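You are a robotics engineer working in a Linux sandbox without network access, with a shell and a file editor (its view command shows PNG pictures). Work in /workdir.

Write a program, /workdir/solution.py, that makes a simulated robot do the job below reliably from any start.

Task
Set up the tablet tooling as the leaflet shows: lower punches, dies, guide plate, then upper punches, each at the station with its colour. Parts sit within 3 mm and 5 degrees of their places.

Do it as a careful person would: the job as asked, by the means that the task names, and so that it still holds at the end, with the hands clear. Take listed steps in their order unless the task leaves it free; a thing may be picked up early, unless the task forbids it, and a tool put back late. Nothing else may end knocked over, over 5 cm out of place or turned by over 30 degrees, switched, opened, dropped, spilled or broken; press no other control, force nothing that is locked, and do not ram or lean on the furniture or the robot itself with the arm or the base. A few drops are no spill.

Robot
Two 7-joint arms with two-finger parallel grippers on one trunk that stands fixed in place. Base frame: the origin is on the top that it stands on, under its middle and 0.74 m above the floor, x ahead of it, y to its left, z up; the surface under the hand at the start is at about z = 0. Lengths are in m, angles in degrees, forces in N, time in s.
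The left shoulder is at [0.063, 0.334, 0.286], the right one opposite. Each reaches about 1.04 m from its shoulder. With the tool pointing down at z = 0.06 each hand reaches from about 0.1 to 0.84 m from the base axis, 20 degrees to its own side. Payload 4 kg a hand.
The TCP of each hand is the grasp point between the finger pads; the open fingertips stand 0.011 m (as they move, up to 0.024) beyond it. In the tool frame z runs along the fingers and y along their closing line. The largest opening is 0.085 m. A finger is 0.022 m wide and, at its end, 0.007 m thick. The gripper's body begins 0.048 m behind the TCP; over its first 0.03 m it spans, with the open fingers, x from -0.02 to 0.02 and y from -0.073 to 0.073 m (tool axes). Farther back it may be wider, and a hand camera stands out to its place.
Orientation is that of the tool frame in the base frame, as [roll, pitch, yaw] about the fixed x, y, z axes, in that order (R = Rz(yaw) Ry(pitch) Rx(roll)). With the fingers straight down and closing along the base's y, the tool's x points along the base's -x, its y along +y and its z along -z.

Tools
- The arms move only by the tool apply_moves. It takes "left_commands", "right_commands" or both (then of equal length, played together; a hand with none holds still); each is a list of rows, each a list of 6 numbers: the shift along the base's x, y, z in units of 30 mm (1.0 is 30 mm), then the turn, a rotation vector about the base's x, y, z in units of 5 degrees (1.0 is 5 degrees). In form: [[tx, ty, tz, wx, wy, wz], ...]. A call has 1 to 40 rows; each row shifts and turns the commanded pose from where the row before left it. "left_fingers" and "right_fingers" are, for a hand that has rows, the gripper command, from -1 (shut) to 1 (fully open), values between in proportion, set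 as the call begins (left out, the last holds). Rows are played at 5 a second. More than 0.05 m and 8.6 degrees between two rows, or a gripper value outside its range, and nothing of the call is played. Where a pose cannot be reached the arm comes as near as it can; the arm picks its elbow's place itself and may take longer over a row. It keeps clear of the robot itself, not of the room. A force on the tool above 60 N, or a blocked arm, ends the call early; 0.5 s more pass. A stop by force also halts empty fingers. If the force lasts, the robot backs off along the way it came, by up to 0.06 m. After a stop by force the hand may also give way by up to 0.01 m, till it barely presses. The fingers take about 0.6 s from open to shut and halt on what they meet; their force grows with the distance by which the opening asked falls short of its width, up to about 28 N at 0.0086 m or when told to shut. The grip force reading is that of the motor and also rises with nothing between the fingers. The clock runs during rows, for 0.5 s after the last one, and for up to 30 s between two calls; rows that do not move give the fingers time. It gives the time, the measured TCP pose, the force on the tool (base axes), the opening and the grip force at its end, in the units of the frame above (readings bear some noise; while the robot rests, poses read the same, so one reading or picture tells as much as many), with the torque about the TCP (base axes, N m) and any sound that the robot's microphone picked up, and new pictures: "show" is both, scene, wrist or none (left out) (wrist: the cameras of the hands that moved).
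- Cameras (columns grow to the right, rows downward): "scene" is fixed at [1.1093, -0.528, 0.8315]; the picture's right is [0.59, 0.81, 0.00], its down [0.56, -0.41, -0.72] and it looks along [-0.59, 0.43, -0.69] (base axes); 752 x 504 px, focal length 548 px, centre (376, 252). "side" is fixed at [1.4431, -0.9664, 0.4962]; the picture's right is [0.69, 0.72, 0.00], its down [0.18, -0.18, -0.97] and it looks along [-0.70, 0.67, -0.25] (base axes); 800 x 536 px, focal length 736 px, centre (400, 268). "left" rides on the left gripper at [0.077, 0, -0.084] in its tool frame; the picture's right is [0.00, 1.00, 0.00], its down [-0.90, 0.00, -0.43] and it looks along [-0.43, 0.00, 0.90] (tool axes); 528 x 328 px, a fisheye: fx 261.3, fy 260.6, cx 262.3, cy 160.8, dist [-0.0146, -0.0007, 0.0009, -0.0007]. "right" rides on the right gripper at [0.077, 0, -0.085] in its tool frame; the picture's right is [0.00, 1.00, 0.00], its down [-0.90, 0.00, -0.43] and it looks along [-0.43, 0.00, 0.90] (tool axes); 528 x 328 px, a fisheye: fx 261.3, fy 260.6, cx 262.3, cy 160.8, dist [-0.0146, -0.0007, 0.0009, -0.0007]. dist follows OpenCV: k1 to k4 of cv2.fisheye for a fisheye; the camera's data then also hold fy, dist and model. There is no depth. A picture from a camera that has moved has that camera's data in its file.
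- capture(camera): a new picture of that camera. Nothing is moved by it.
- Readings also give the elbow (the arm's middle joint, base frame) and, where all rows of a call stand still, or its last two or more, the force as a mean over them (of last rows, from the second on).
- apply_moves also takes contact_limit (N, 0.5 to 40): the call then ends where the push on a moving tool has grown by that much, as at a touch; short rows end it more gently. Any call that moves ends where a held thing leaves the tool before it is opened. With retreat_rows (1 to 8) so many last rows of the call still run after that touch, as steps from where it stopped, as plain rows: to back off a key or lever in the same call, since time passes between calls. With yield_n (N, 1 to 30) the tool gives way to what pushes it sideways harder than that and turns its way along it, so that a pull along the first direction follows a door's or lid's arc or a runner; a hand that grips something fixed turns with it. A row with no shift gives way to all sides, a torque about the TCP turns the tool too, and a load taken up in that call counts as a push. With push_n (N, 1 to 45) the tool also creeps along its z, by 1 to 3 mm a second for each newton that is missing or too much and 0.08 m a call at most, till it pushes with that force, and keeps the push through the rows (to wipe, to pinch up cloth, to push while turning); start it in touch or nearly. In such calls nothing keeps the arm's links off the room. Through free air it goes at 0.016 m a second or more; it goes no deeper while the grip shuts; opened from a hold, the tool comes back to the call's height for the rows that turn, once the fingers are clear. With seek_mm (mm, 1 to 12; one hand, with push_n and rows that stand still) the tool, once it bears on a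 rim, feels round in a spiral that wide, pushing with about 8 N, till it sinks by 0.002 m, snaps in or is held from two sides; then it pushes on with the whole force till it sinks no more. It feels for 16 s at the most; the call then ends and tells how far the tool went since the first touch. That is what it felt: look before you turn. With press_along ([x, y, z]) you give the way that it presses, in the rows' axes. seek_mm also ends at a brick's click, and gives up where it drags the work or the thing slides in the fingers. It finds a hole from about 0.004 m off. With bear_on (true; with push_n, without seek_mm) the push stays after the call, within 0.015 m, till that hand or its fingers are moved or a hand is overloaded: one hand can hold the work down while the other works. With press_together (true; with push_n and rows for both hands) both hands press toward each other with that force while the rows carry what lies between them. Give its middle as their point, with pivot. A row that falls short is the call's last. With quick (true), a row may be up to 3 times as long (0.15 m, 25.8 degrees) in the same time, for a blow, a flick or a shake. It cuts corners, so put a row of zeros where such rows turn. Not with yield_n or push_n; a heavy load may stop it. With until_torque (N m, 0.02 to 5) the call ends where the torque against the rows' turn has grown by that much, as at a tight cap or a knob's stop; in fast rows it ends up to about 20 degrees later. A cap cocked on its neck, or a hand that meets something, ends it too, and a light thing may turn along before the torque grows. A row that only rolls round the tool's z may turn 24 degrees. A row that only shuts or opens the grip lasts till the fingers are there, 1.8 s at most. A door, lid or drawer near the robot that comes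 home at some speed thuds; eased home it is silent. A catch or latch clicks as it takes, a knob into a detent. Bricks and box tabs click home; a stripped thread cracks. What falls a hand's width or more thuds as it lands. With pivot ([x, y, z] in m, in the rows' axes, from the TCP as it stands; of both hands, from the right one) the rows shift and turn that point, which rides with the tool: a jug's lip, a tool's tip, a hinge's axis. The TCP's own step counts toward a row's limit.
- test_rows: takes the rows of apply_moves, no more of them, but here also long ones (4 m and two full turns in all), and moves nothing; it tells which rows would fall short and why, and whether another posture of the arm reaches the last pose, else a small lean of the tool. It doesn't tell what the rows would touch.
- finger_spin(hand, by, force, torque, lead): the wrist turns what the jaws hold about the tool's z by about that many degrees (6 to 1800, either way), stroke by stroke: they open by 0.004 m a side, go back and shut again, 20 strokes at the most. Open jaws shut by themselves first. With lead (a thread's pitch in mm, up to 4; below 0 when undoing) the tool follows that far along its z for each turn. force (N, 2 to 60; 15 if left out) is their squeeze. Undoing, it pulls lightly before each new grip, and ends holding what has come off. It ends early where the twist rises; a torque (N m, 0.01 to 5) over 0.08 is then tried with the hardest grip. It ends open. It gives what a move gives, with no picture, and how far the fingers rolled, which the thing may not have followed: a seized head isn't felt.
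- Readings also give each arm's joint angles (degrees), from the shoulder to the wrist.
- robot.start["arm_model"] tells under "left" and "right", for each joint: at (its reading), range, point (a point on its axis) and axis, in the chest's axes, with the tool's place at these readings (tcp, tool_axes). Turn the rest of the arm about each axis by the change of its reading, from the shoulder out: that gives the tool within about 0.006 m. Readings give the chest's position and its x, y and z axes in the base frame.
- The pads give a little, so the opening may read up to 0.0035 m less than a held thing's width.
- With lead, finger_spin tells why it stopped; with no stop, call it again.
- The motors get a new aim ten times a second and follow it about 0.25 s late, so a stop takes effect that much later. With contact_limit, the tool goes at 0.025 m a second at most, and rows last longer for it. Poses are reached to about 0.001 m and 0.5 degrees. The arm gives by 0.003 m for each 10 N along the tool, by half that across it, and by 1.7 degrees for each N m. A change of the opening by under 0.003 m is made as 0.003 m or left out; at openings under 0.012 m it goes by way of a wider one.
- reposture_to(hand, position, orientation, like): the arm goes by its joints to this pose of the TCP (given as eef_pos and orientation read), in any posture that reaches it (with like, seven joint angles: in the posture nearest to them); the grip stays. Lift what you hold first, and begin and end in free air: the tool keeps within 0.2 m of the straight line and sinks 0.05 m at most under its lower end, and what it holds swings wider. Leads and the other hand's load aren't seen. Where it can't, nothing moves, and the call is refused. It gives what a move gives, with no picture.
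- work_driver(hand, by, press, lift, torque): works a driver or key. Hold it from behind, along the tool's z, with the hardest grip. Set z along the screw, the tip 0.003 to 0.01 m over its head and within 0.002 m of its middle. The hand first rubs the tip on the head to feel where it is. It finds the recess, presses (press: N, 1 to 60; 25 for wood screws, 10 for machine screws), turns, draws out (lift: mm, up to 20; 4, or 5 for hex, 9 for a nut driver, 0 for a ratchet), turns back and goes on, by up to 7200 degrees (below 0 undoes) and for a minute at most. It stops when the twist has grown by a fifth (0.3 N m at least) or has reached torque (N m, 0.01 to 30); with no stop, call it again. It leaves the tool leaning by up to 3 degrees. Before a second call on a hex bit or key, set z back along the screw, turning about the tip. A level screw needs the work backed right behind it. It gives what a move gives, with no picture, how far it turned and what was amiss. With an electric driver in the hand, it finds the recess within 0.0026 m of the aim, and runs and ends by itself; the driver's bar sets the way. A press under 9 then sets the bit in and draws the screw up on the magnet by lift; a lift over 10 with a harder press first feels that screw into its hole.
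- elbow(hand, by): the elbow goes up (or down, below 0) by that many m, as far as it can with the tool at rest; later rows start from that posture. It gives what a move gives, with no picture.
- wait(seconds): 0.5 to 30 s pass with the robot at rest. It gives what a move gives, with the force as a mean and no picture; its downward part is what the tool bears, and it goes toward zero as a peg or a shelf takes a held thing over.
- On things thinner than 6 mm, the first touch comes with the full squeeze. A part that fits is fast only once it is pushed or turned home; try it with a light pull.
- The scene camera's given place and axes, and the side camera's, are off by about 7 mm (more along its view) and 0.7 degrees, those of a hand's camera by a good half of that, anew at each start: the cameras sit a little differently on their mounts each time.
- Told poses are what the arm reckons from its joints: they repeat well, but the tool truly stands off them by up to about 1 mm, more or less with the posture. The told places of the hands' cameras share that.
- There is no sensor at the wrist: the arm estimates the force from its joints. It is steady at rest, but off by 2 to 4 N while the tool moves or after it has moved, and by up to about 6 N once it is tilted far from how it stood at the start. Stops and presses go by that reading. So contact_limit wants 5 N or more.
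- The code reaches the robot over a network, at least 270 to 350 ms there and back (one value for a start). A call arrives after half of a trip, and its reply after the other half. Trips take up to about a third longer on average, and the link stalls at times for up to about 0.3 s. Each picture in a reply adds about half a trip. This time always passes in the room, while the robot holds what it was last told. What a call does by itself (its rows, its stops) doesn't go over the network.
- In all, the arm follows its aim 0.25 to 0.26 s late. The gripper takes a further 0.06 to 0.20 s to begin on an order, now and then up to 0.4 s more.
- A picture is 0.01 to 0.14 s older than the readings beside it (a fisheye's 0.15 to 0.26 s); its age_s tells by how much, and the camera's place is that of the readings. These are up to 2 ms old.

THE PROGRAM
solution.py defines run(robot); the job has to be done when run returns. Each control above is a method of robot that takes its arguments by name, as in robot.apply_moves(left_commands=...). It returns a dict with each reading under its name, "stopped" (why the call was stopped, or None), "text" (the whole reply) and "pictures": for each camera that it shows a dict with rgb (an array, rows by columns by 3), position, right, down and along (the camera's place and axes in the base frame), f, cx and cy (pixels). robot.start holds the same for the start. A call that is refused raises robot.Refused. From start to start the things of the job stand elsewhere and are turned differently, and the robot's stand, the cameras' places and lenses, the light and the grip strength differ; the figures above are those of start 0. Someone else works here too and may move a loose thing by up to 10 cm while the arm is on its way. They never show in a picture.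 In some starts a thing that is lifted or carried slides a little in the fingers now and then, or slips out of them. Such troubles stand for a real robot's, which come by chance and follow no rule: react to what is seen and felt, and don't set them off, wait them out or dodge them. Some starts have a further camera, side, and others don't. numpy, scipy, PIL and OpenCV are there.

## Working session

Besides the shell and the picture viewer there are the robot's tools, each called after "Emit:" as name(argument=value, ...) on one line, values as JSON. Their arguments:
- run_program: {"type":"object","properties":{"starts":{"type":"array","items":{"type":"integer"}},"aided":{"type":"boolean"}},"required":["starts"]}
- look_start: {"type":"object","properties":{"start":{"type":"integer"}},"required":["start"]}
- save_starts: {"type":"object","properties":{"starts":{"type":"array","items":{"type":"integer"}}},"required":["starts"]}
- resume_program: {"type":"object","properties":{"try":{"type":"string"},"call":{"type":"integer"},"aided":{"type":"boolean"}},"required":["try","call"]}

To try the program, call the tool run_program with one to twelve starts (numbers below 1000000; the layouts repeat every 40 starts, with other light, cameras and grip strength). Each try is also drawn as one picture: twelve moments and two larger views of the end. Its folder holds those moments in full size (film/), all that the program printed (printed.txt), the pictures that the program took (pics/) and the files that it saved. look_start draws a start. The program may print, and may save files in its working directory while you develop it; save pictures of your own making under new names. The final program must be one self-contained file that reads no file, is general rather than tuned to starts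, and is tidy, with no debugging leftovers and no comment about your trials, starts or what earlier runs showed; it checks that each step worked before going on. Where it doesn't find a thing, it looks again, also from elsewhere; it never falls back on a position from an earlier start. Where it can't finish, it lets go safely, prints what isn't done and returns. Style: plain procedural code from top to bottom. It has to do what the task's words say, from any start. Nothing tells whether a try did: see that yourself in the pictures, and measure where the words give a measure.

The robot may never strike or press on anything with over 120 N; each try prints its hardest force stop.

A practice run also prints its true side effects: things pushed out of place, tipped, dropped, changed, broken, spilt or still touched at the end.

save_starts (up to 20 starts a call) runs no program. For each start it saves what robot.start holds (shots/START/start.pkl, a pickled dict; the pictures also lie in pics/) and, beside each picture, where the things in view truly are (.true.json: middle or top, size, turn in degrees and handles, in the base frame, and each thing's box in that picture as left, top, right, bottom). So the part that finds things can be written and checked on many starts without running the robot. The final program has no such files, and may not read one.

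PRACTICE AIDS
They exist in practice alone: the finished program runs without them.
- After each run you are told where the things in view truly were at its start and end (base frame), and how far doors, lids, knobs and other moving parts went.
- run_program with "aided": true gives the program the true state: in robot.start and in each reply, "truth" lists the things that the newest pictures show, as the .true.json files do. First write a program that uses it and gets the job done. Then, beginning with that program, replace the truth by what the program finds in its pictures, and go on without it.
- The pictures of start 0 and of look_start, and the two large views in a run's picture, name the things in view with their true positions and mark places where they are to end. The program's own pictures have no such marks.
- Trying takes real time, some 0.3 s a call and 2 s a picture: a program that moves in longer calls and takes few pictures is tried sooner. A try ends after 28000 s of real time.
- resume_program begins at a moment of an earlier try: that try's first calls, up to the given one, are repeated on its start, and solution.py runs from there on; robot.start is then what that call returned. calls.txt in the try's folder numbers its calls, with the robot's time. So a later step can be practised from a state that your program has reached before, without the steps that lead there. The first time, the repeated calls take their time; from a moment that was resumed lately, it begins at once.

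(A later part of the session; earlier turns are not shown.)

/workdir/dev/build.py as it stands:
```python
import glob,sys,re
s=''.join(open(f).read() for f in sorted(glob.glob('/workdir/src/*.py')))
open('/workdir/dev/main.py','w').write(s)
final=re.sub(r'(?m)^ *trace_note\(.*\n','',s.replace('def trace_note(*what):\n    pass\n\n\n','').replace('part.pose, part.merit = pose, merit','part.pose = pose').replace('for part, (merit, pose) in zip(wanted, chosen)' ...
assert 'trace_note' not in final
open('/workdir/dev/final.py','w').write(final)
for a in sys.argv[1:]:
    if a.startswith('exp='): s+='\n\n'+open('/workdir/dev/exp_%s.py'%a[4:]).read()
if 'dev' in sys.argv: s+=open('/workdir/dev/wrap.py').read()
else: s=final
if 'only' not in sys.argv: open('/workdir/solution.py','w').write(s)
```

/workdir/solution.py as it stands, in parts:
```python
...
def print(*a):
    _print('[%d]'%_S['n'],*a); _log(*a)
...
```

Emit:
run_program(starts=[1000,1001,1003,1004,1005,1006,1007,1008,1010,1011,1012,1013])

```text
start 1000: the program ran to its end; ended at 851 s after 383 calls; force stops 0; side effects: none; picture: runs/020_start1000/film.png
truly, at the start (base frame, m): red lower punch middle [0.712, -0.312, 0.01], turned 95.0 degrees; red die middle [0.54, -0.269, 0.02], turned 164.0 degrees; red upper punch middle [0.538, 0.343, 0.019], turned -38.0 degrees; yellow lower punch middle [0.665, -0.184, 0.044], turned -98.0 degrees; yellow die middle [0.507, -0.414, 0.017], turned -80.0 degrees; yellow upper punch middle [0.432, 0.222, 0.057], turned 162.0 degrees; green lower punch middle [0.605, -0.435, 0.035], turned -24.0 degrees; green die middle [0.452, -0.165, 0.02], turned 165.0 degrees; green upper punch middle [0.462, 0.089, 0.057], turned 108.0 degrees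; blue lower punch middle [0.657, -0.236, 0.044], turned 165.0 degrees; blue die middle [0.543, -0.322, 0.02], turned -63.0 degrees; blue upper punch middle [0.475, 0.255, 0.057], turned 90.0 degrees; punch guide plate middle [0.579, 0.205, 0.028], turned -93.0 degrees; tooling leaflet middle [0.25, -0.069, 0.133], turned 95.0 degrees; tooling head middle [0.515, -0.025, 0.074], turned 90.0 degrees; tooling kit board middle [0.535, -0.025, 0.028], turned 90.0 degrees
truly, at the end (base frame, m): red lower punch middle [0.542, -0.052, 0.056], turned -169.0 degrees; red die middle [0.542, -0.052, 0.086], turned 150.0 degrees; red upper punch middle [0.542, -0.052, 0.138], turned -9.0 degrees; yellow lower punch middle [0.542, 0.002, 0.056], turned -8.0 degrees; yellow die middle [0.542, 0.002, 0.086], turned 53.0 degrees; yellow upper punch middle [0.542, 0.003, 0.138], turned -170.0 degrees; green lower punch middle [0.488, 0.002, 0.056], turned -36.0 degrees; green die middle [0.488, 0.002, 0.086], turned 135.0 degrees; green upper punch middle [0.489, 0.002, 0.138], turned 115.0 degrees; blue lower punch middle [0.488, -0.052, 0.056], turned 171.0 degrees; blue die middle [0.488, -0.052, 0.086], turned -5.0 degrees; blue upper punch middle [0.489, -0.052, 0.138], turned 35.0 degrees; punch guide plate middle [0.515, -0.025, 0.146], turned -90.0 degrees
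[383] The tooling is set up.
[383] real 1233 cpu 92

start 1001: the program ran to its end; ended at 907 s after 379 calls; force stops 0; side effects: none; picture: runs/020_start1001/film.png
truly, at the start (base frame, m): red lower punch middle [0.595, -0.175, 0.044], turned 90.0 degrees; red die middle [0.475, -0.103, 0.02], turned 90.0 degrees; red upper punch middle [0.435, 0.448, 0.02], turned -18.0 degrees; yellow lower punch middle [0.656, -0.021, 0.044], turned -25.0 degrees; yellow die middle [0.505, -0.266, 0.016], turned 44.0 degrees; yellow upper punch middle [0.432, 0.375, 0.057], turned 6.0 degrees; green lower punch middle [0.595, -0.309, 0.035], turned -93.0 degrees; green die middle [0.457, -0.03, 0.02], turned 9.0 degrees; green upper punch middle [0.51, 0.279, 0.057], turned 85.0 degrees; blue lower punch middle [0.657, -0.097, 0.044], turned -131.0 degrees; blue die middle [0.507, -0.165, 0.02], turned 99.0 degrees; blue upper punch middle [0.556, 0.422, 0.057], turned 73.0 degrees; punch guide plate middle [0.652, 0.343, 0.028], turned 13.0 degrees; tooling leaflet middle [0.229, 0.041, 0.133], turned 89.0 degrees; tooling head middle [0.515, 0.125, 0.074], turned 90.0 degrees; tooling kit board middle [0.535, 0.125, 0.028], turned 90.0 degrees
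truly, at the end (base frame, m): red lower punch middle [0.542, 0.098, 0.056], turned -169.0 degrees; red die middle [0.542, 0.098, 0.086], turned 52.0 degrees; red upper punch middle [0.542, 0.098, 0.138], turned 2.0 degrees; yellow lower punch middle [0.542, 0.152, 0.056], turned -109.0 degrees; yellow die middle [0.542, 0.152, 0.086], turned 180.0 degrees; yellow upper punch middle [0.542, 0.152, 0.138], turned 58.0 degrees; green lower punch middle [0.488, 0.152, 0.056], turned -126.0 degrees; green die middle [0.488, 0.152, 0.086], turned -31.0 degrees; green upper punch middle [0.488, 0.152, 0.138], turned 37.0 degrees; blue lower punch middle [0.488, 0.098, 0.056], turned -77.0 degrees; blue die middle [0.488, 0.098, 0.086], turned 151.0 degrees; blue upper punch middle [0.488, 0.098, 0.138], turned 139.0 degrees; punch guide plate middle [0.515, 0.125, 0.146], turned 1.0 degrees
[379] The tooling is set up.
[379] real 1351 cpu 139

start 1003: the program ran to its end; ended at 933 s after 424 calls; force stops 0; side effects: none; picture: runs/020_start1003/film.png
truly, at the start (base frame, m): red lower punch middle [0.707, -0.391, 0.044], turned -46.0 degrees; red die middle [0.513, -0.284, 0.02], turned -151.0 degrees; red upper punch middle [0.606, 0.324, 0.019], turned -158.0 degrees; yellow lower punch middle [0.709, -0.209, 0.044], turned 64.0 degrees; yellow die middle [0.536, -0.454, 0.011], turned 135.0 degrees; yellow upper punch middle [0.525, 0.2, 0.057], turned 90.0 degrees; green lower punch middle [0.714, -0.453, 0.035], turned -161.0 degrees; green die middle [0.586, -0.231, 0.02], turned 172.0 degrees; green upper punch middle [0.535, 0.078, 0.057], turned -154.0 degrees; blue lower punch middle [0.699, -0.278, 0.044], turned 33.0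 degrees; blue die middle [0.573, -0.308, 0.02], turned -1.0 degrees; blue upper punch middle [0.566, 0.246, 0.057], turned -27.0 degrees; punch guide plate middle [0.706, 0.157, 0.028], turned -64.0 degrees; tooling head middle [0.565, -0.025, 0.074], turned 90.0 degrees; tooling kit board middle [0.585, -0.025, 0.028], turned 90.0 degrees; tooling leaflet middle [0.24, 0.034, 0.133], turned 70.0 degrees
truly, at the end (base frame, m): red lower punch middle [0.592, -0.052, 0.056], turned 71.0 degrees; red die middle [0.592, -0.052, 0.086], turned -167.0 degrees; red upper punch middle [0.592, -0.052, 0.138], turned -41.0 degrees; yellow lower punch middle [0.592, 0.002, 0.056], turned 11.0 degrees; yellow die middle [0.592, 0.002, 0.086], turned 165.0 degrees; yellow upper punch middle [0.592, 0.002, 0.138], turned 89.0 degrees; green lower punch middle [0.538, 0.002, 0.056], turned -95.0 degrees; green die middle [0.538, 0.002, 0.086], turned 97.0 degrees; green upper punch middle [0.539, 0.002, 0.138], turned -137.0 degrees; blue lower punch middle [0.538, -0.052, 0.056], turned 52.0 degrees; blue die middle [0.538, -0.052, 0.086], turned 83.0 degrees; blue upper punch middle [0.538, -0.052, 0.138], turned -19.0 degrees; punch guide plate middle [0.565, -0.025, 0.146], turned -90.0 degrees
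[78] green lower punch: it slipped out of the fingers
[211] red die: it slipped out of the fingers
[424] The tooling is set up.
[424] real 1279 cpu 91

start 1004: the program ran to its end; ended at 871 s after 374 calls; force stops 0; side effects: none; picture: runs/020_start1004/film.png
truly, at the start (base frame, m): red lower punch middle [0.609, -0.292, 0.044], turned 133.0 degrees; red die middle [0.509, -0.199, 0.02], turned 169.0 degrees; red upper punch middle [0.551, 0.408, 0.018], turned -138.0 degrees; yellow lower punch middle [0.583, -0.163, 0.044], turned 82.0 degrees; yellow die middle [0.443, -0.397, 0.011], turned 119.0 degrees; yellow upper punch middle [0.493, 0.212, 0.057], turned -4.0 degrees; green lower punch middle [0.616, -0.394, 0.035], turned 140.0 degrees; green die middle [0.522, -0.121, 0.02], turned -39.0 degrees; green upper punch middle [0.557, 0.182, 0.057], turned 140.0 degrees; blue lower punch middle [0.691, -0.195, 0.044], turned -73.0 degrees; blue die middle [0.525, -0.261, 0.02], turned 90.0 degrees; blue upper punch middle [0.487, 0.306, 0.057], turned 16.0 degrees; punch guide plate middle [0.728, 0.201, 0.028], turned -114.0 degrees; tooling leaflet middle [0.244, -0.065, 0.133], turned 83.0 degrees; tooling head middle [0.565, 0.025, 0.074], turned 90.0 degrees; tooling kit board middle [0.585, 0.025, 0.028], turned 90.0 degrees
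truly, at the end (base frame, m): red lower punch middle [0.592, -0.002, 0.056], turned -113.0 degrees; red die middle [0.592, -0.002, 0.086], turned 143.0 degrees; red upper punch middle [0.592, -0.002, 0.139], turned -52.0 degrees; yellow lower punch middle [0.592, 0.052, 0.056], turned 11.0 degrees; yellow die middle [0.592, 0.052, 0.086], turned -157.0 degrees; yellow upper punch middle [0.592, 0.052, 0.138], turned -5.0 degrees; green lower punch middle [0.538, 0.052, 0.056], turned 108.0 degrees; green die middle [0.538, 0.052, 0.086], turned -142.0 degrees; green upper punch middle [0.539, 0.052, 0.138], turned 128.0 degrees; blue lower punch middle [0.538, -0.002, 0.056], turned -56.0 degrees; blue die middle [0.538, -0.002, 0.086], turned 155.0 degrees; blue upper punch middle [0.538, -0.002, 0.138], turned 16.0 degrees; punch guide plate middle [0.565, 0.025, 0.146], turned -90.0 degrees
[321] red upper punch: it is not where it was seen
[374] The tooling is set up.
[374] real 1248 cpu 98

start 1005: the program ran to its end; ended at 814 s after 358 calls; force stops 0; side effects: none; picture: runs/020_start1005/film.png
truly, at the start (base frame, m): red lower punch middle [0.613, -0.185, 0.044], turned -73.0 degrees; red die middle [0.503, -0.125, 0.02], turned -102.0 degrees; red upper punch middle [0.541, 0.565, 0.011], turned -105.0 degrees; yellow lower punch middle [0.581, -0.091, 0.044], turned 86.0 degrees; yellow die middle [0.552, -0.245, 0.02], turned 25.0 degrees; yellow upper punch middle [0.525, 0.35, 0.057], turned 90.0 degrees; green lower punch middle [0.539, -0.297, 0.035], turned -167.0 degrees; green die middle [0.49, -0.004, 0.02], turned 36.0 degrees; green upper punch middle [0.554, 0.258, 0.057], turned -178.0 degrees;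 blue lower punch middle [0.59, -0.132, 0.044], turned 168.0 degrees; blue die middle [0.491, -0.229, 0.02], turned -85.0 degrees; blue upper punch middle [0.525, 0.405, 0.057], turned 90.0 degrees; punch guide plate middle [0.667, 0.31, 0.028], turned -94.0 degrees; tooling leaflet middle [0.253, 0.054, 0.133], turned 106.0 degrees; tooling head middle [0.565, 0.125, 0.074], turned 90.0 degrees; tooling kit board middle [0.585, 0.125, 0.028], turned 90.0 degrees
truly, at the end (base frame, m): red lower punch middle [0.592, 0.099, 0.056], turned 22.0 degrees; red die middle [0.592, 0.099, 0.086], turned -35.0 degrees; red upper punch middle [0.592, 0.099, 0.138], turned 58.0 degrees; yellow lower punch middle [0.592, 0.152, 0.056], turned -71.0 degrees; yellow die middle [0.592, 0.152, 0.086], turned 91.0 degrees; yellow upper punch middle [0.592, 0.152, 0.139], turned 110.0 degrees; green lower punch middle [0.538, 0.152, 0.056], turned 167.0 degrees; green die middle [0.538, 0.152, 0.086], turned 85.0 degrees; green upper punch middle [0.538, 0.152, 0.138], turned 126.0 degrees; blue lower punch middle [0.538, 0.099, 0.056], turned 147.0 degrees; blue die middle [0.538, 0.099, 0.086], turned -46.0 degrees; blue upper punch middle [0.538, 0.098, 0.139], turned 154.0 degrees; punch guide plate middle [0.565, 0.125, 0.146], turned -89.0 degrees
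[358] The tooling is set up.
[358] real 1213 cpu 79

start 1006: the program ran to its end; ended at 813 s after 363 calls; force stops 0; side effects: none; picture: runs/020_start1006/film.png
truly, at the start (base frame, m): red lower punch middle [0.677, -0.31, 0.044], turned 96.0 degrees; red die middle [0.602, -0.213, 0.02], turned -171.0 degrees; red upper punch middle [0.562, 0.381, 0.013], turned -52.0 degrees; yellow lower punch middle [0.686, -0.248, 0.044], turned 93.0 degrees; yellow die middle [0.485, -0.364, 0.02], turned -144.0 degrees; yellow upper punch middle [0.525, 0.2, 0.057], turned 90.0 degrees; green lower punch middle [0.692, -0.457, 0.035], turned -147.0 degrees; green die middle [0.545, -0.16, 0.02], turned 66.0 degrees; green upper punch middle [0.524, 0.109, 0.057], turned 46.0 degrees; blue lower punch middle [0.645, -0.275, 0.044], turned 90.0 degrees; blue die middle [0.553, -0.331, 0.02], turned -138.0 degrees; blue upper punch middle [0.588, 0.29, 0.057], turned -99.0 degrees; punch guide plate middle [0.629, 0.127, 0.028], turned -102.0 degrees; tooling head middle [0.565, -0.025, 0.074], turned 90.0 degrees; tooling kit board middle [0.585, -0.025, 0.028], turned 90.0 degrees; tooling leaflet middle [0.245, 0.059, 0.133], turned 79.0 degrees
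truly, at the end (base frame, m): red lower punch middle [0.592, -0.052, 0.056], turned -139.0 degrees; red die middle [0.592, -0.052, 0.086], turned 146.0 degrees; red upper punch middle [0.592, -0.052, 0.138], turned 83.0 degrees; yellow lower punch middle [0.592, 0.002, 0.056], turned -136.0 degrees; yellow die middle [0.592, 0.002, 0.086], turned -103.0 degrees; yellow upper punch middle [0.592, 0.002, 0.138], turned 131.0 degrees; green lower punch middle [0.538, 0.002, 0.056], turned -169.0 degrees; green die middle [0.538, 0.002, 0.086], turned -33.0 degrees; green upper punch middle [0.539, 0.002, 0.138], turned 1.0 degrees; blue lower punch middle [0.538, -0.051, 0.056], turned 79.0 degrees; blue die middle [0.538, -0.052, 0.086], turned -63.0 degrees; blue upper punch middle [0.538, -0.052, 0.138], turned -60.0 degrees; punch guide plate middle [0.565, -0.025, 0.146], turned -90.0 degrees
[363] The tooling is set up.
[363] real 1169 cpu 77

start 1007: the program ran to its end; ended at 939 s after 388 calls; force stops 0; side effects: none; picture: runs/020_start1007/film.png
truly, at the start (base frame, m): red lower punch middle [0.757, -0.127, 0.044], turned 135.0 degrees; red die middle [0.621, -0.161, 0.02], turned 135.0 degrees; red upper punch middle [0.223, 0.286, 0.019], turned 61.0 degrees; yellow lower punch middle [0.684, 0.033, 0.044], turned -22.0 degrees; yellow die middle [0.735, -0.228, 0.02], turned 12.0 degrees; yellow upper punch middle [0.301, 0.159, 0.057], turned 135.0 degrees; green lower punch middle [0.823, -0.119, 0.044], turned 129.0 degrees; green die middle [0.58, -0.12, 0.02], turned 135.0 degrees; green upper punch middle [0.383, 0.122, 0.057], turned 112.0 degrees; blue lower punch middle [0.673, -0.124, 0.044], turned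 -88.0 degrees; blue die middle [0.662, -0.202, 0.02], turned 135.0 degrees; blue upper punch middle [0.229, 0.182, 0.057], turned -28.0 degrees; punch guide plate middle [0.487, 0.264, 0.027], turned -122.0 degrees; tooling leaflet middle [0.237, -0.171, 0.133], turned 146.0 degrees; tooling head middle [0.488, 0.028, 0.074], turned 135.0 degrees; tooling kit board middle [0.502, 0.042, 0.028], turned 135.0 degrees
truly, at the end (base frame, m): red lower punch middle [0.526, 0.028, 0.056], turned -79.0 degrees; red die middle [0.526, 0.028, 0.086], turned 68.0 degrees; red upper punch middle [0.526, 0.028, 0.138], turned 145.0 degrees; yellow lower punch middle [0.488, 0.066, 0.056], turned -61.0 degrees; yellow die middle [0.488, 0.066, 0.086], turned 164.0 degrees; yellow upper punch middle [0.489, 0.066, 0.138], turned 134.0 degrees; green lower punch middle [0.45, 0.028, 0.056], turned 113.0 degrees; green die middle [0.45, 0.028, 0.086], turned 165.0 degrees; green upper punch middle [0.45, 0.028, 0.138], turned 114.0 degrees; blue lower punch middle [0.488, -0.01, 0.056], turned -76.0 degrees; blue die middle [0.488, -0.01, 0.086], turned -102.0 degrees; blue upper punch middle [0.488, -0.01, 0.138], turned -43.0 degrees; punch guide plate middle [0.488, 0.028, 0.146], turned -136.0 degrees
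[165] red die: it has moved
[388] The tooling is set up.
[388] real 1364 cpu 111

start 1008: the program ran to its end; ended at 783 s after 357 calls; force stops 0; side effects: none; picture: runs/020_start1008/film.png
truly, at the start (base frame, m): red lower punch middle [0.643, -0.385, 0.044], turned 27.0 degrees; red die middle [0.475, -0.303, 0.02], turned 90.0 degrees; red upper punch middle [0.526, 0.337, 0.013], turned 136.0 degrees; yellow lower punch middle [0.65, -0.218, 0.044], turned 18.0 degrees; yellow die middle [0.548, -0.44, 0.02], turned -35.0 degrees; yellow upper punch middle [0.515, 0.182, 0.057], turned -95.0 degrees; green lower punch middle [0.685, -0.48, 0.035], turned -108.0 degrees; green die middle [0.468, -0.231, 0.02], turned 44.0 degrees; green upper punch middle [0.508, 0.086, 0.057], turned 142.0 degrees; blue lower punch middle [0.66, -0.271, 0.044], turned -149.0 degrees; blue die middle [0.466, -0.365, 0.02], turned -95.0 degrees; blue upper punch middle [0.442, 0.226, 0.057], turned 113.0 degrees; punch guide plate middle [0.654, 0.169, 0.028], turned 130.0 degrees; tooling head middle [0.515, -0.075, 0.074], turned 90.0 degrees; tooling kit board middle [0.535, -0.075, 0.028], turned 90.0 degrees; tooling leaflet middle [0.216, 0.035, 0.133], turned 106.0 degrees
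truly, at the end (base frame, m): red lower punch middle [0.542, -0.102, 0.056], turned 154.0 degrees; red die middle [0.542, -0.101, 0.086], turned 30.0 degrees; red upper punch middle [0.542, -0.101, 0.138], turned -88.0 degrees; yellow lower punch middle [0.542, -0.048, 0.056], turned 115.0 degrees; yellow die middle [0.542, -0.048, 0.086], turned -20.0 degrees; yellow upper punch middle [0.542, -0.048, 0.138], turned -94.0 degrees; green lower punch middle [0.488, -0.048, 0.056], turned -110.0 degrees; green die middle [0.488, -0.048, 0.086], turned -30.0 degrees; green upper punch middle [0.488, -0.048, 0.138], turned 141.0 degrees; blue lower punch middle [0.488, -0.101, 0.056], turned -146.0 degrees; blue die middle [0.489, -0.102, 0.086], turned -19.0 degrees; blue upper punch middle [0.489, -0.102, 0.138], turned 57.0 degrees; punch guide plate middle [0.515, -0.075, 0.146], turned 91.0 degrees
[357] The tooling is set up.
[357] real 1159 cpu 73

start 1010: the program ran to its end; ended at 822 s after 363 calls; force stops 0; side effects: none; picture: runs/020_start1010/film.png
truly, at the start (base frame, m): red lower punch middle [0.679, -0.341, 0.044], turned -39.0 degrees; red die middle [0.507, -0.218, 0.02], turned 91.0 degrees; red upper punch middle [0.606, 0.314, 0.019], turned 19.0 degrees; yellow lower punch middle [0.678, -0.255, 0.044], turned -76.0 degrees; yellow die middle [0.525, -0.369, 0.02], turned 90.0 degrees; yellow upper punch middle [0.564, 0.178, 0.057], turned -174.0 degrees; green lower punch middle [0.611, -0.391, 0.044], turned 155.0 degrees; green die middle [0.575, -0.19, 0.02], turned 159.0 degrees; green upper punch middle [0.525, 0.103, 0.057], turned -158.0 degrees; blue lower punch middle [0.711, -0.278, 0.044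], turned -96.0 degrees; blue die middle [0.549, -0.321, 0.02], turned -65.0 degrees; blue upper punch middle [0.574, 0.264, 0.057], turned -142.0 degrees; punch guide plate middle [0.723, 0.234, 0.028], turned 33.0 degrees; tooling leaflet middle [0.25, 0.048, 0.133], turned 107.0 degrees; tooling head middle [0.565, -0.025, 0.074], turned 90.0 degrees; tooling kit board middle [0.585, -0.025, 0.028], turned 90.0 degrees
truly, at the end (base frame, m): red lower punch middle [0.592, -0.052, 0.056], turned 85.0 degrees; red die middle [0.592, -0.052, 0.086], turned 29.0 degrees; red upper punch middle [0.592, -0.052, 0.138], turned -33.0 degrees; yellow lower punch middle [0.592, 0.002, 0.056], turned -89.0 degrees; yellow die middle [0.592, 0.002, 0.086], turned 120.0 degrees; yellow upper punch middle [0.591, 0.002, 0.138], turned -132.0 degrees; green lower punch middle [0.538, 0.002, 0.056], turned 130.0 degrees; green die middle [0.538, 0.002, 0.086], turned 110.0 degrees; green upper punch middle [0.538, 0.002, 0.139], turned -149.0 degrees; blue lower punch middle [0.538, -0.052, 0.056], turned -69.0 degrees; blue die middle [0.538, -0.052, 0.086], turned 26.0 degrees; blue upper punch middle [0.538, -0.053, 0.139], turned -95.0 degrees; punch guide plate middle [0.565, -0.025, 0.146], turned 1.0 degrees
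[363] The tooling is set up.
[363] real 1160 cpu 79

start 1011: the program ran to its end; ended at 874 s after 373 calls; force stops 0; side effects: none; picture: runs/020_start1011/film.png
truly, at the start (base frame, m): red lower punch middle [0.757, -0.127, 0.044], turned 135.0 degrees; red die middle [0.623, -0.112, 0.02], turned -118.0 degrees; red upper punch middle [0.207, 0.29, 0.018], turned 70.0 degrees; yellow lower punch middle [0.647, -0.046, 0.044], turned 178.0 degrees; yellow die middle [0.675, -0.26, 0.02], turned 34.0 degrees; yellow upper punch middle [0.301, 0.159, 0.057], turned 135.0 degrees; green lower punch middle [0.759, -0.221, 0.044], turned -95.0 degrees; green die middle [0.553, -0.144, 0.02], turned -13.0 degrees; green upper punch middle [0.388, 0.076, 0.057], turned 62.0 degrees; blue lower punch middle [0.684, -0.134, 0.044], turned 118.0 degrees; blue die middle [0.634, -0.219, 0.02], turned 12.0 degrees; blue upper punch middle [0.262, 0.198, 0.057], turned 135.0 degrees; punch guide plate middle [0.411, 0.179, 0.028], turned -138.0 degrees; tooling leaflet middle [0.276, -0.152, 0.133], turned 127.0 degrees; tooling head middle [0.488, 0.028, 0.074], turned 135.0 degrees; tooling kit board middle [0.502, 0.042, 0.028], turned 135.0 degrees
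truly, at the end (base frame, m): red lower punch middle [0.526, 0.028, 0.056], turned -83.0 degrees; red die middle [0.526, 0.028, 0.086], turned -97.0 degrees; red upper punch middle [0.527, 0.028, 0.138], turned -150.0 degrees; yellow lower punch middle [0.488, 0.066, 0.056], turned -51.0 degrees; yellow die middle [0.488, 0.066, 0.086], turned 162.0 degrees; yellow upper punch middle [0.488, 0.066, 0.138], turned 127.0 degrees; green lower punch middle [0.45, 0.028, 0.056], turned -101.0 degrees; green die middle [0.45, 0.028, 0.086], turned 7.0 degrees; green upper punch middle [0.45, 0.028, 0.138], turned 64.0 degrees; blue lower punch middle [0.488, -0.01, 0.056], turned 124.0 degrees; blue die middle [0.488, -0.009, 0.086], turned 51.0 degrees; blue upper punch middle [0.488, -0.01, 0.138], turned 120.0 degrees; punch guide plate middle [0.488, 0.028, 0.146], turned -135.0 degrees
[373] The tooling is set up.
[373] real 1229 cpu 114

start 1012: the program ran to its end; ended at 746 s after 343 calls; force stops 0; side effects: none; picture: runs/020_start1012/film.png
truly, at the start (base frame, m): red lower punch middle [0.645, -0.175, 0.044], turned 90.0 degrees; red die middle [0.525, -0.103, 0.02], turned 90.0 degrees; red upper punch middle [0.525, 0.46, 0.057], turned 90.0 degrees; yellow lower punch middle [0.638, -0.008, 0.044], turned 7.0 degrees; yellow die middle [0.524, -0.315, 0.011], turned 133.0 degrees; yellow upper punch middle [0.573, 0.304, 0.057], turned 0.0 degrees; green lower punch middle [0.704, -0.215, 0.044], turned -13.0 degrees; green die middle [0.578, -0.02, 0.02], turned -158.0 degrees; green upper punch middle [0.51, 0.257, 0.057], turned 20.0 degrees; blue lower punch middle [0.645, -0.125, 0.044], turned 90.0 degrees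; blue die middle [0.576, -0.173, 0.02], turned -169.0 degrees; blue upper punch middle [0.61, 0.417, 0.057], turned 14.0 degrees; punch guide plate middle [0.672, 0.286, 0.028], turned 178.0 degrees; tooling leaflet middle [0.249, 0.045, 0.133], turned 101.0 degrees; tooling head middle [0.565, 0.125, 0.074], turned 90.0 degrees
truly, at the end (base frame, m): red lower punch middle [0.592, 0.098, 0.056], turned -179.0 degrees; red die middle [0.592, 0.098, 0.086], turned 59.0 degrees; red upper punch middle [0.592, 0.099, 0.138], turned 89.0 degrees; yellow lower punch middle [0.592, 0.152, 0.056], turned -14.0 degrees; yellow die middle [0.592, 0.152, 0.086], turned -128.0 degrees; yellow upper punch middle [0.592, 0.152, 0.138], turned 2.0 degrees; green lower punch middle [0.538, 0.152, 0.056], turned -46.0 degrees; green die middle [0.539, 0.152, 0.086], turned 143.0 degrees; green upper punch middle [0.538, 0.152, 0.139], turned 19.0 degrees; blue lower punch middle [0.538, 0.098, 0.056], turned 57.0 degrees; blue die middle [0.538, 0.098, 0.086], turned -179.0 degrees; blue upper punch middle [0.538, 0.098, 0.138], turned 58.0 degrees; punch guide plate middle [0.565, 0.125, 0.146], turned -179.0 degrees
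[343] The tooling is set up.
[343] real 1100 cpu 71

start 1013: the program ran to its end; ended at 796 s after 359 calls; force stops 0; side effects: none; picture: runs/020_start1013/film.png
truly, at the start (base frame, m): red lower punch middle [0.596, -0.238, 0.044], turned 30.0 degrees; red die middle [0.497, -0.152, 0.02], turned 66.0 degrees; red upper punch middle [0.527, 0.512, 0.011], turned -100.0 degrees; yellow lower punch middle [0.58, -0.151, 0.044], turned 115.0 degrees; yellow die middle [0.502, -0.333, 0.011], turned 80.0 degrees; yellow upper punch middle [0.482, 0.275, 0.057], turned 90.0 degrees; green lower punch middle [0.572, -0.304, 0.044], turned -178.0 degrees; green die middle [0.549, -0.087, 0.02], turned 82.0 degrees; green upper punch middle [0.481, 0.195, 0.057], turned 8.0 degrees; blue lower punch middle [0.645, -0.175, 0.044], turned 90.0 degrees; blue die middle [0.509, -0.244, 0.02], turned -93.0 degrees; blue upper punch middle [0.525, 0.355, 0.057], turned 90.0 degrees; punch guide plate middle [0.63, 0.311, 0.028], turned -140.0 degrees; tooling leaflet middle [0.266, 0.152, 0.133], turned 84.0 degrees; tooling head middle [0.565, 0.075, 0.074], turned 90.0 degrees; tooling kit board middle [0.585, 0.075, 0.028], turned 90.0 degrees
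truly, at the end (base frame, m): red lower punch middle [0.592, 0.048, 0.056], turned 129.0 degrees; red die middle [0.592, 0.048, 0.086], turned 30.0 degrees; red upper punch middle [0.592, 0.048, 0.138], turned -79.0 degrees; yellow lower punch middle [0.592, 0.102, 0.056], turned 33.0 degrees; yellow die middle [0.592, 0.102, 0.086], turned 118.0 degrees; yellow upper punch middle [0.592, 0.102, 0.138], turned 91.0 degrees; green lower punch middle [0.538, 0.102, 0.056], turned 147.0 degrees; green die middle [0.538, 0.102, 0.086], turned 42.0 degrees; green upper punch middle [0.538, 0.102, 0.138], turned 7.0 degrees; blue lower punch middle [0.538, 0.048, 0.056], turned -178.0 degrees; blue die middle [0.538, 0.048, 0.086], turned -23.0 degrees; blue upper punch middle [0.538, 0.048, 0.138], turned 149.0 degrees; punch guide plate middle [0.565, 0.075, 0.146], turned -180.0 degrees
[359] The tooling is set up.
[359] real 1156 cpu 84
```

```bash
cd /workdir; python3 dev/score.py 020; grep -n "red upper" runs/020_start1004/log.txt | cut -c1-170
```

```text
020_start1000 | 
020_start1001 | 324 red upper punch plan push left 19.4 
020_start1003 | 78 green lower punch: it slipped out of the fingers ; 144 REFUSED reposture_to it found no way there; nothing moved ; 146 REFUSED reposture_to it found no way there; nothing moved ; 211 red die: it slipped out of the fingers
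020_start1004 | 321 red upper punch locate 1 m=0.01 ; 321 red upper punch: it is not where it was seen
020_start1005 | 
020_start1006 | 331 REFUSED reposture_to it found no way there; nothing moved
020_start1007 | 165 red die last look 0.00/0.96 m=0.34 ; 165 red die: it has moved ; 258 guide plate in hand kept 0.49 m=0.60 ; 342 red upper punch plan pass right 15.7  ; 357 red upper punch SLID 2 views m=0.62 at [590.6 -83.7 317.6] tilt 2.2 moved [ 1. -4. -0.3]  ; 378 red upper punch SLID 2 views m=0.73 at [527.4 28.2 250. ] tilt 1.0 moved [ 0.7 -0.9 -1.9] 
020_start1008 | 
020_start1010 | 
020_start1011 | 329 red upper punch plan pass right 16.6  ; 340 REFUSED reposture_to it found no way there; nothing moved ; 341 REFUSED reposture_to it found no way there; nothing moved
020_start1012 | 243 guide plate lowered, short 5.8 drop 0.0 F [0.4, -0.2, -2.8]  ; 245 guide plate lowered, short 6.2 drop 0.0 F [0.2, -1.0, -4.5] 
020_start1013 | 
85:[321 t=733]     red upper punch locate 1 m=0.01 at [550.  406.6  17.7] tilt 96.1 moved [-0.8 -0.8  1.2] 
86:[321 t=733] red upper punch: it is not where it was seen
87:[330 t=753]     red upper punch search for ['red upper punch']  at [565.2  24.4  47.5] tilt 0.0 moved [0. 0. 0.] 
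88:[334 t=763]     red upper punch locate 2 m=0.75 at [593.1 439.4  12.4] tilt 89.9 moved [0.5 0.5 0.1] 
89:[334 t=763]     red upper punch plan pass left 12.4  at [593.1 439.4  12.4] tilt 89.9 moved [0. 0. 0.] 
90:[338 t=779]     red upper punch last look 0.75/0.94 m=0.76 at [592.9 439.2  12.5] tilt 90.4 moved [-0.2 -0.2  0.2] 
91:[341 t=785]     red upper punch grip 18.5 of 19.6  at [592.9 439.2  12.5] tilt 90.4 moved [0. 0. 0.] 
92:[345 t=800]     red upper punch in hand kept 0.66 m=0.71 at [589.7 159.7 216.8] tilt 0.1 moved [ 0.   0.  -0.8] 
93:[350 t=815]     red upper punch offered m=0.73 at [590.1 159.  217.4] tilt 0.2 moved [ 0.4 -0.5  1.1] 
94:[355 t=827]     red upper punch last look 0.66/0.93 m=0.71 at [590.2 159.1 217.6] tilt 0.2 moved [ 0.2 -0.   0.1] 
95:[358 t=833]     red upper punch grip 24.4 of 25.0  at [590.4 159.  217.6] tilt 0.2 moved [0. 0. 0.] 
96:[364 t=846]     red upper punch in hand kept 0.74 m=0.79 at [591.9  -2.6 252.3] tilt 0.3 moved [-0.  -0.   0.2] 
97:[367 t=856]     red upper punch lowered, short 0.3 drop 0.0 F [-3.7, -0.6, 4.1]  at [592.1  -2.4 138.7] tilt 0.2 moved [0. 0. 0.] 
98:[372 t=865]     red upper punch felt True -0.3  at [592.   -2.5 138.5] tilt 0.0 moved [0. 0. 0.] 
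```

View /workdir/runs/020_start1004/film.png

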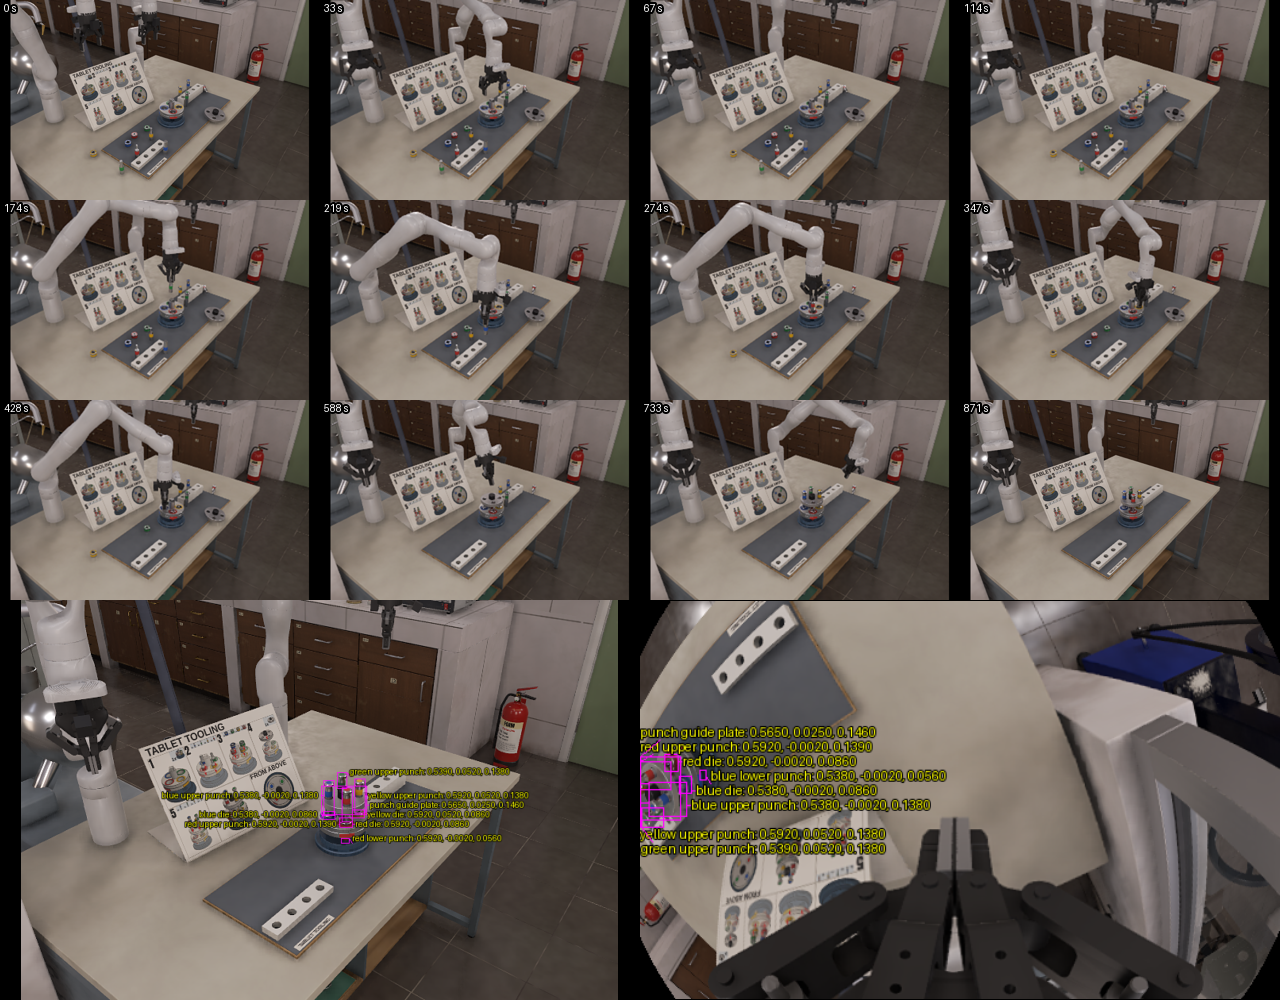

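```bash
cd /workdir && python3 dev/build.py && cmp solution.py dev/final.py && wc -l solution.py && grep -c '.\{121,\}' solution.py; grep -nE 'trace_note|open\(|pickle|truth|TEST|\.merit|sleep|start [0-9]' solution.py; grep -n '#' solution.py | grep -v -- '-----'; python3 - <<'E'
import ast,builtins,collections
src=open('/workdir/solution.py').read(); t=ast.parse(src)
loads=collections.Counter(n.id for n in ast.walk(t) if isinstance(n,ast.Name) and isinstance(n.ctx,ast.Load))
top=[]
for n in t.body:
    if isinstance(n,(ast.FunctionDef,ast.ClassDef)): top.append(n.name)
    elif isinstance(n,ast.Assign): top+=[x.id for x in ast.walk(n.targets[0]) if isinstance(x,ast.Name)]
    elif isinstance(n,(ast.Import,ast.ImportFrom)): top+=[a.asname or a.name for a in n.names]
print('unused top',[x for x in top if not loads[x]], 'dups',[k for k,v in collections.Counter(top).items() if v>1])
for f in t.body:
    if isinstance(f,ast.FunctionDef):
        st={n.id for n in ast.walk(f) if isinstance(n,ast.Name) and isinstance(n.ctx,ast.Store)}|{a.arg for n in ast.walk(f) if isinstance(n,ast.arguments) for a in n.args+([n.kwarg] if n.kwarg else [])}|{n.name for n in ast.walk(f) if isinstance(n,(ast.FunctionDef,ast.ExceptHandler)) and n is not f and n.name}
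        ld={n.id for n in ast.walk(f) if isinstance(n,ast.Name) and isinstance(n.ctx,ast.Load)}
        if st-ld-{'_'}: print(f.name,'unused',st-ld-{'_'})
        und=ld-st-set(top)-set(dir(builtins))
        if und: print(f.name,'UNDEFINED',und)
E
diff <(cat dev/main_020.py) solution.py | grep '^>' ; sha1sum solution.py
```

```text
1640 solution.py
0
36:# Boxes in the kit's frame (origin under the head, x toward the board's front): low and high corner.
unused top ['run'] dups []
>         for part, (_, pose) in zip(wanted, chosen):
>             part.pose = pose
eda46985825f4dd08114ebd953f94db09df8dba6  solution.py
```

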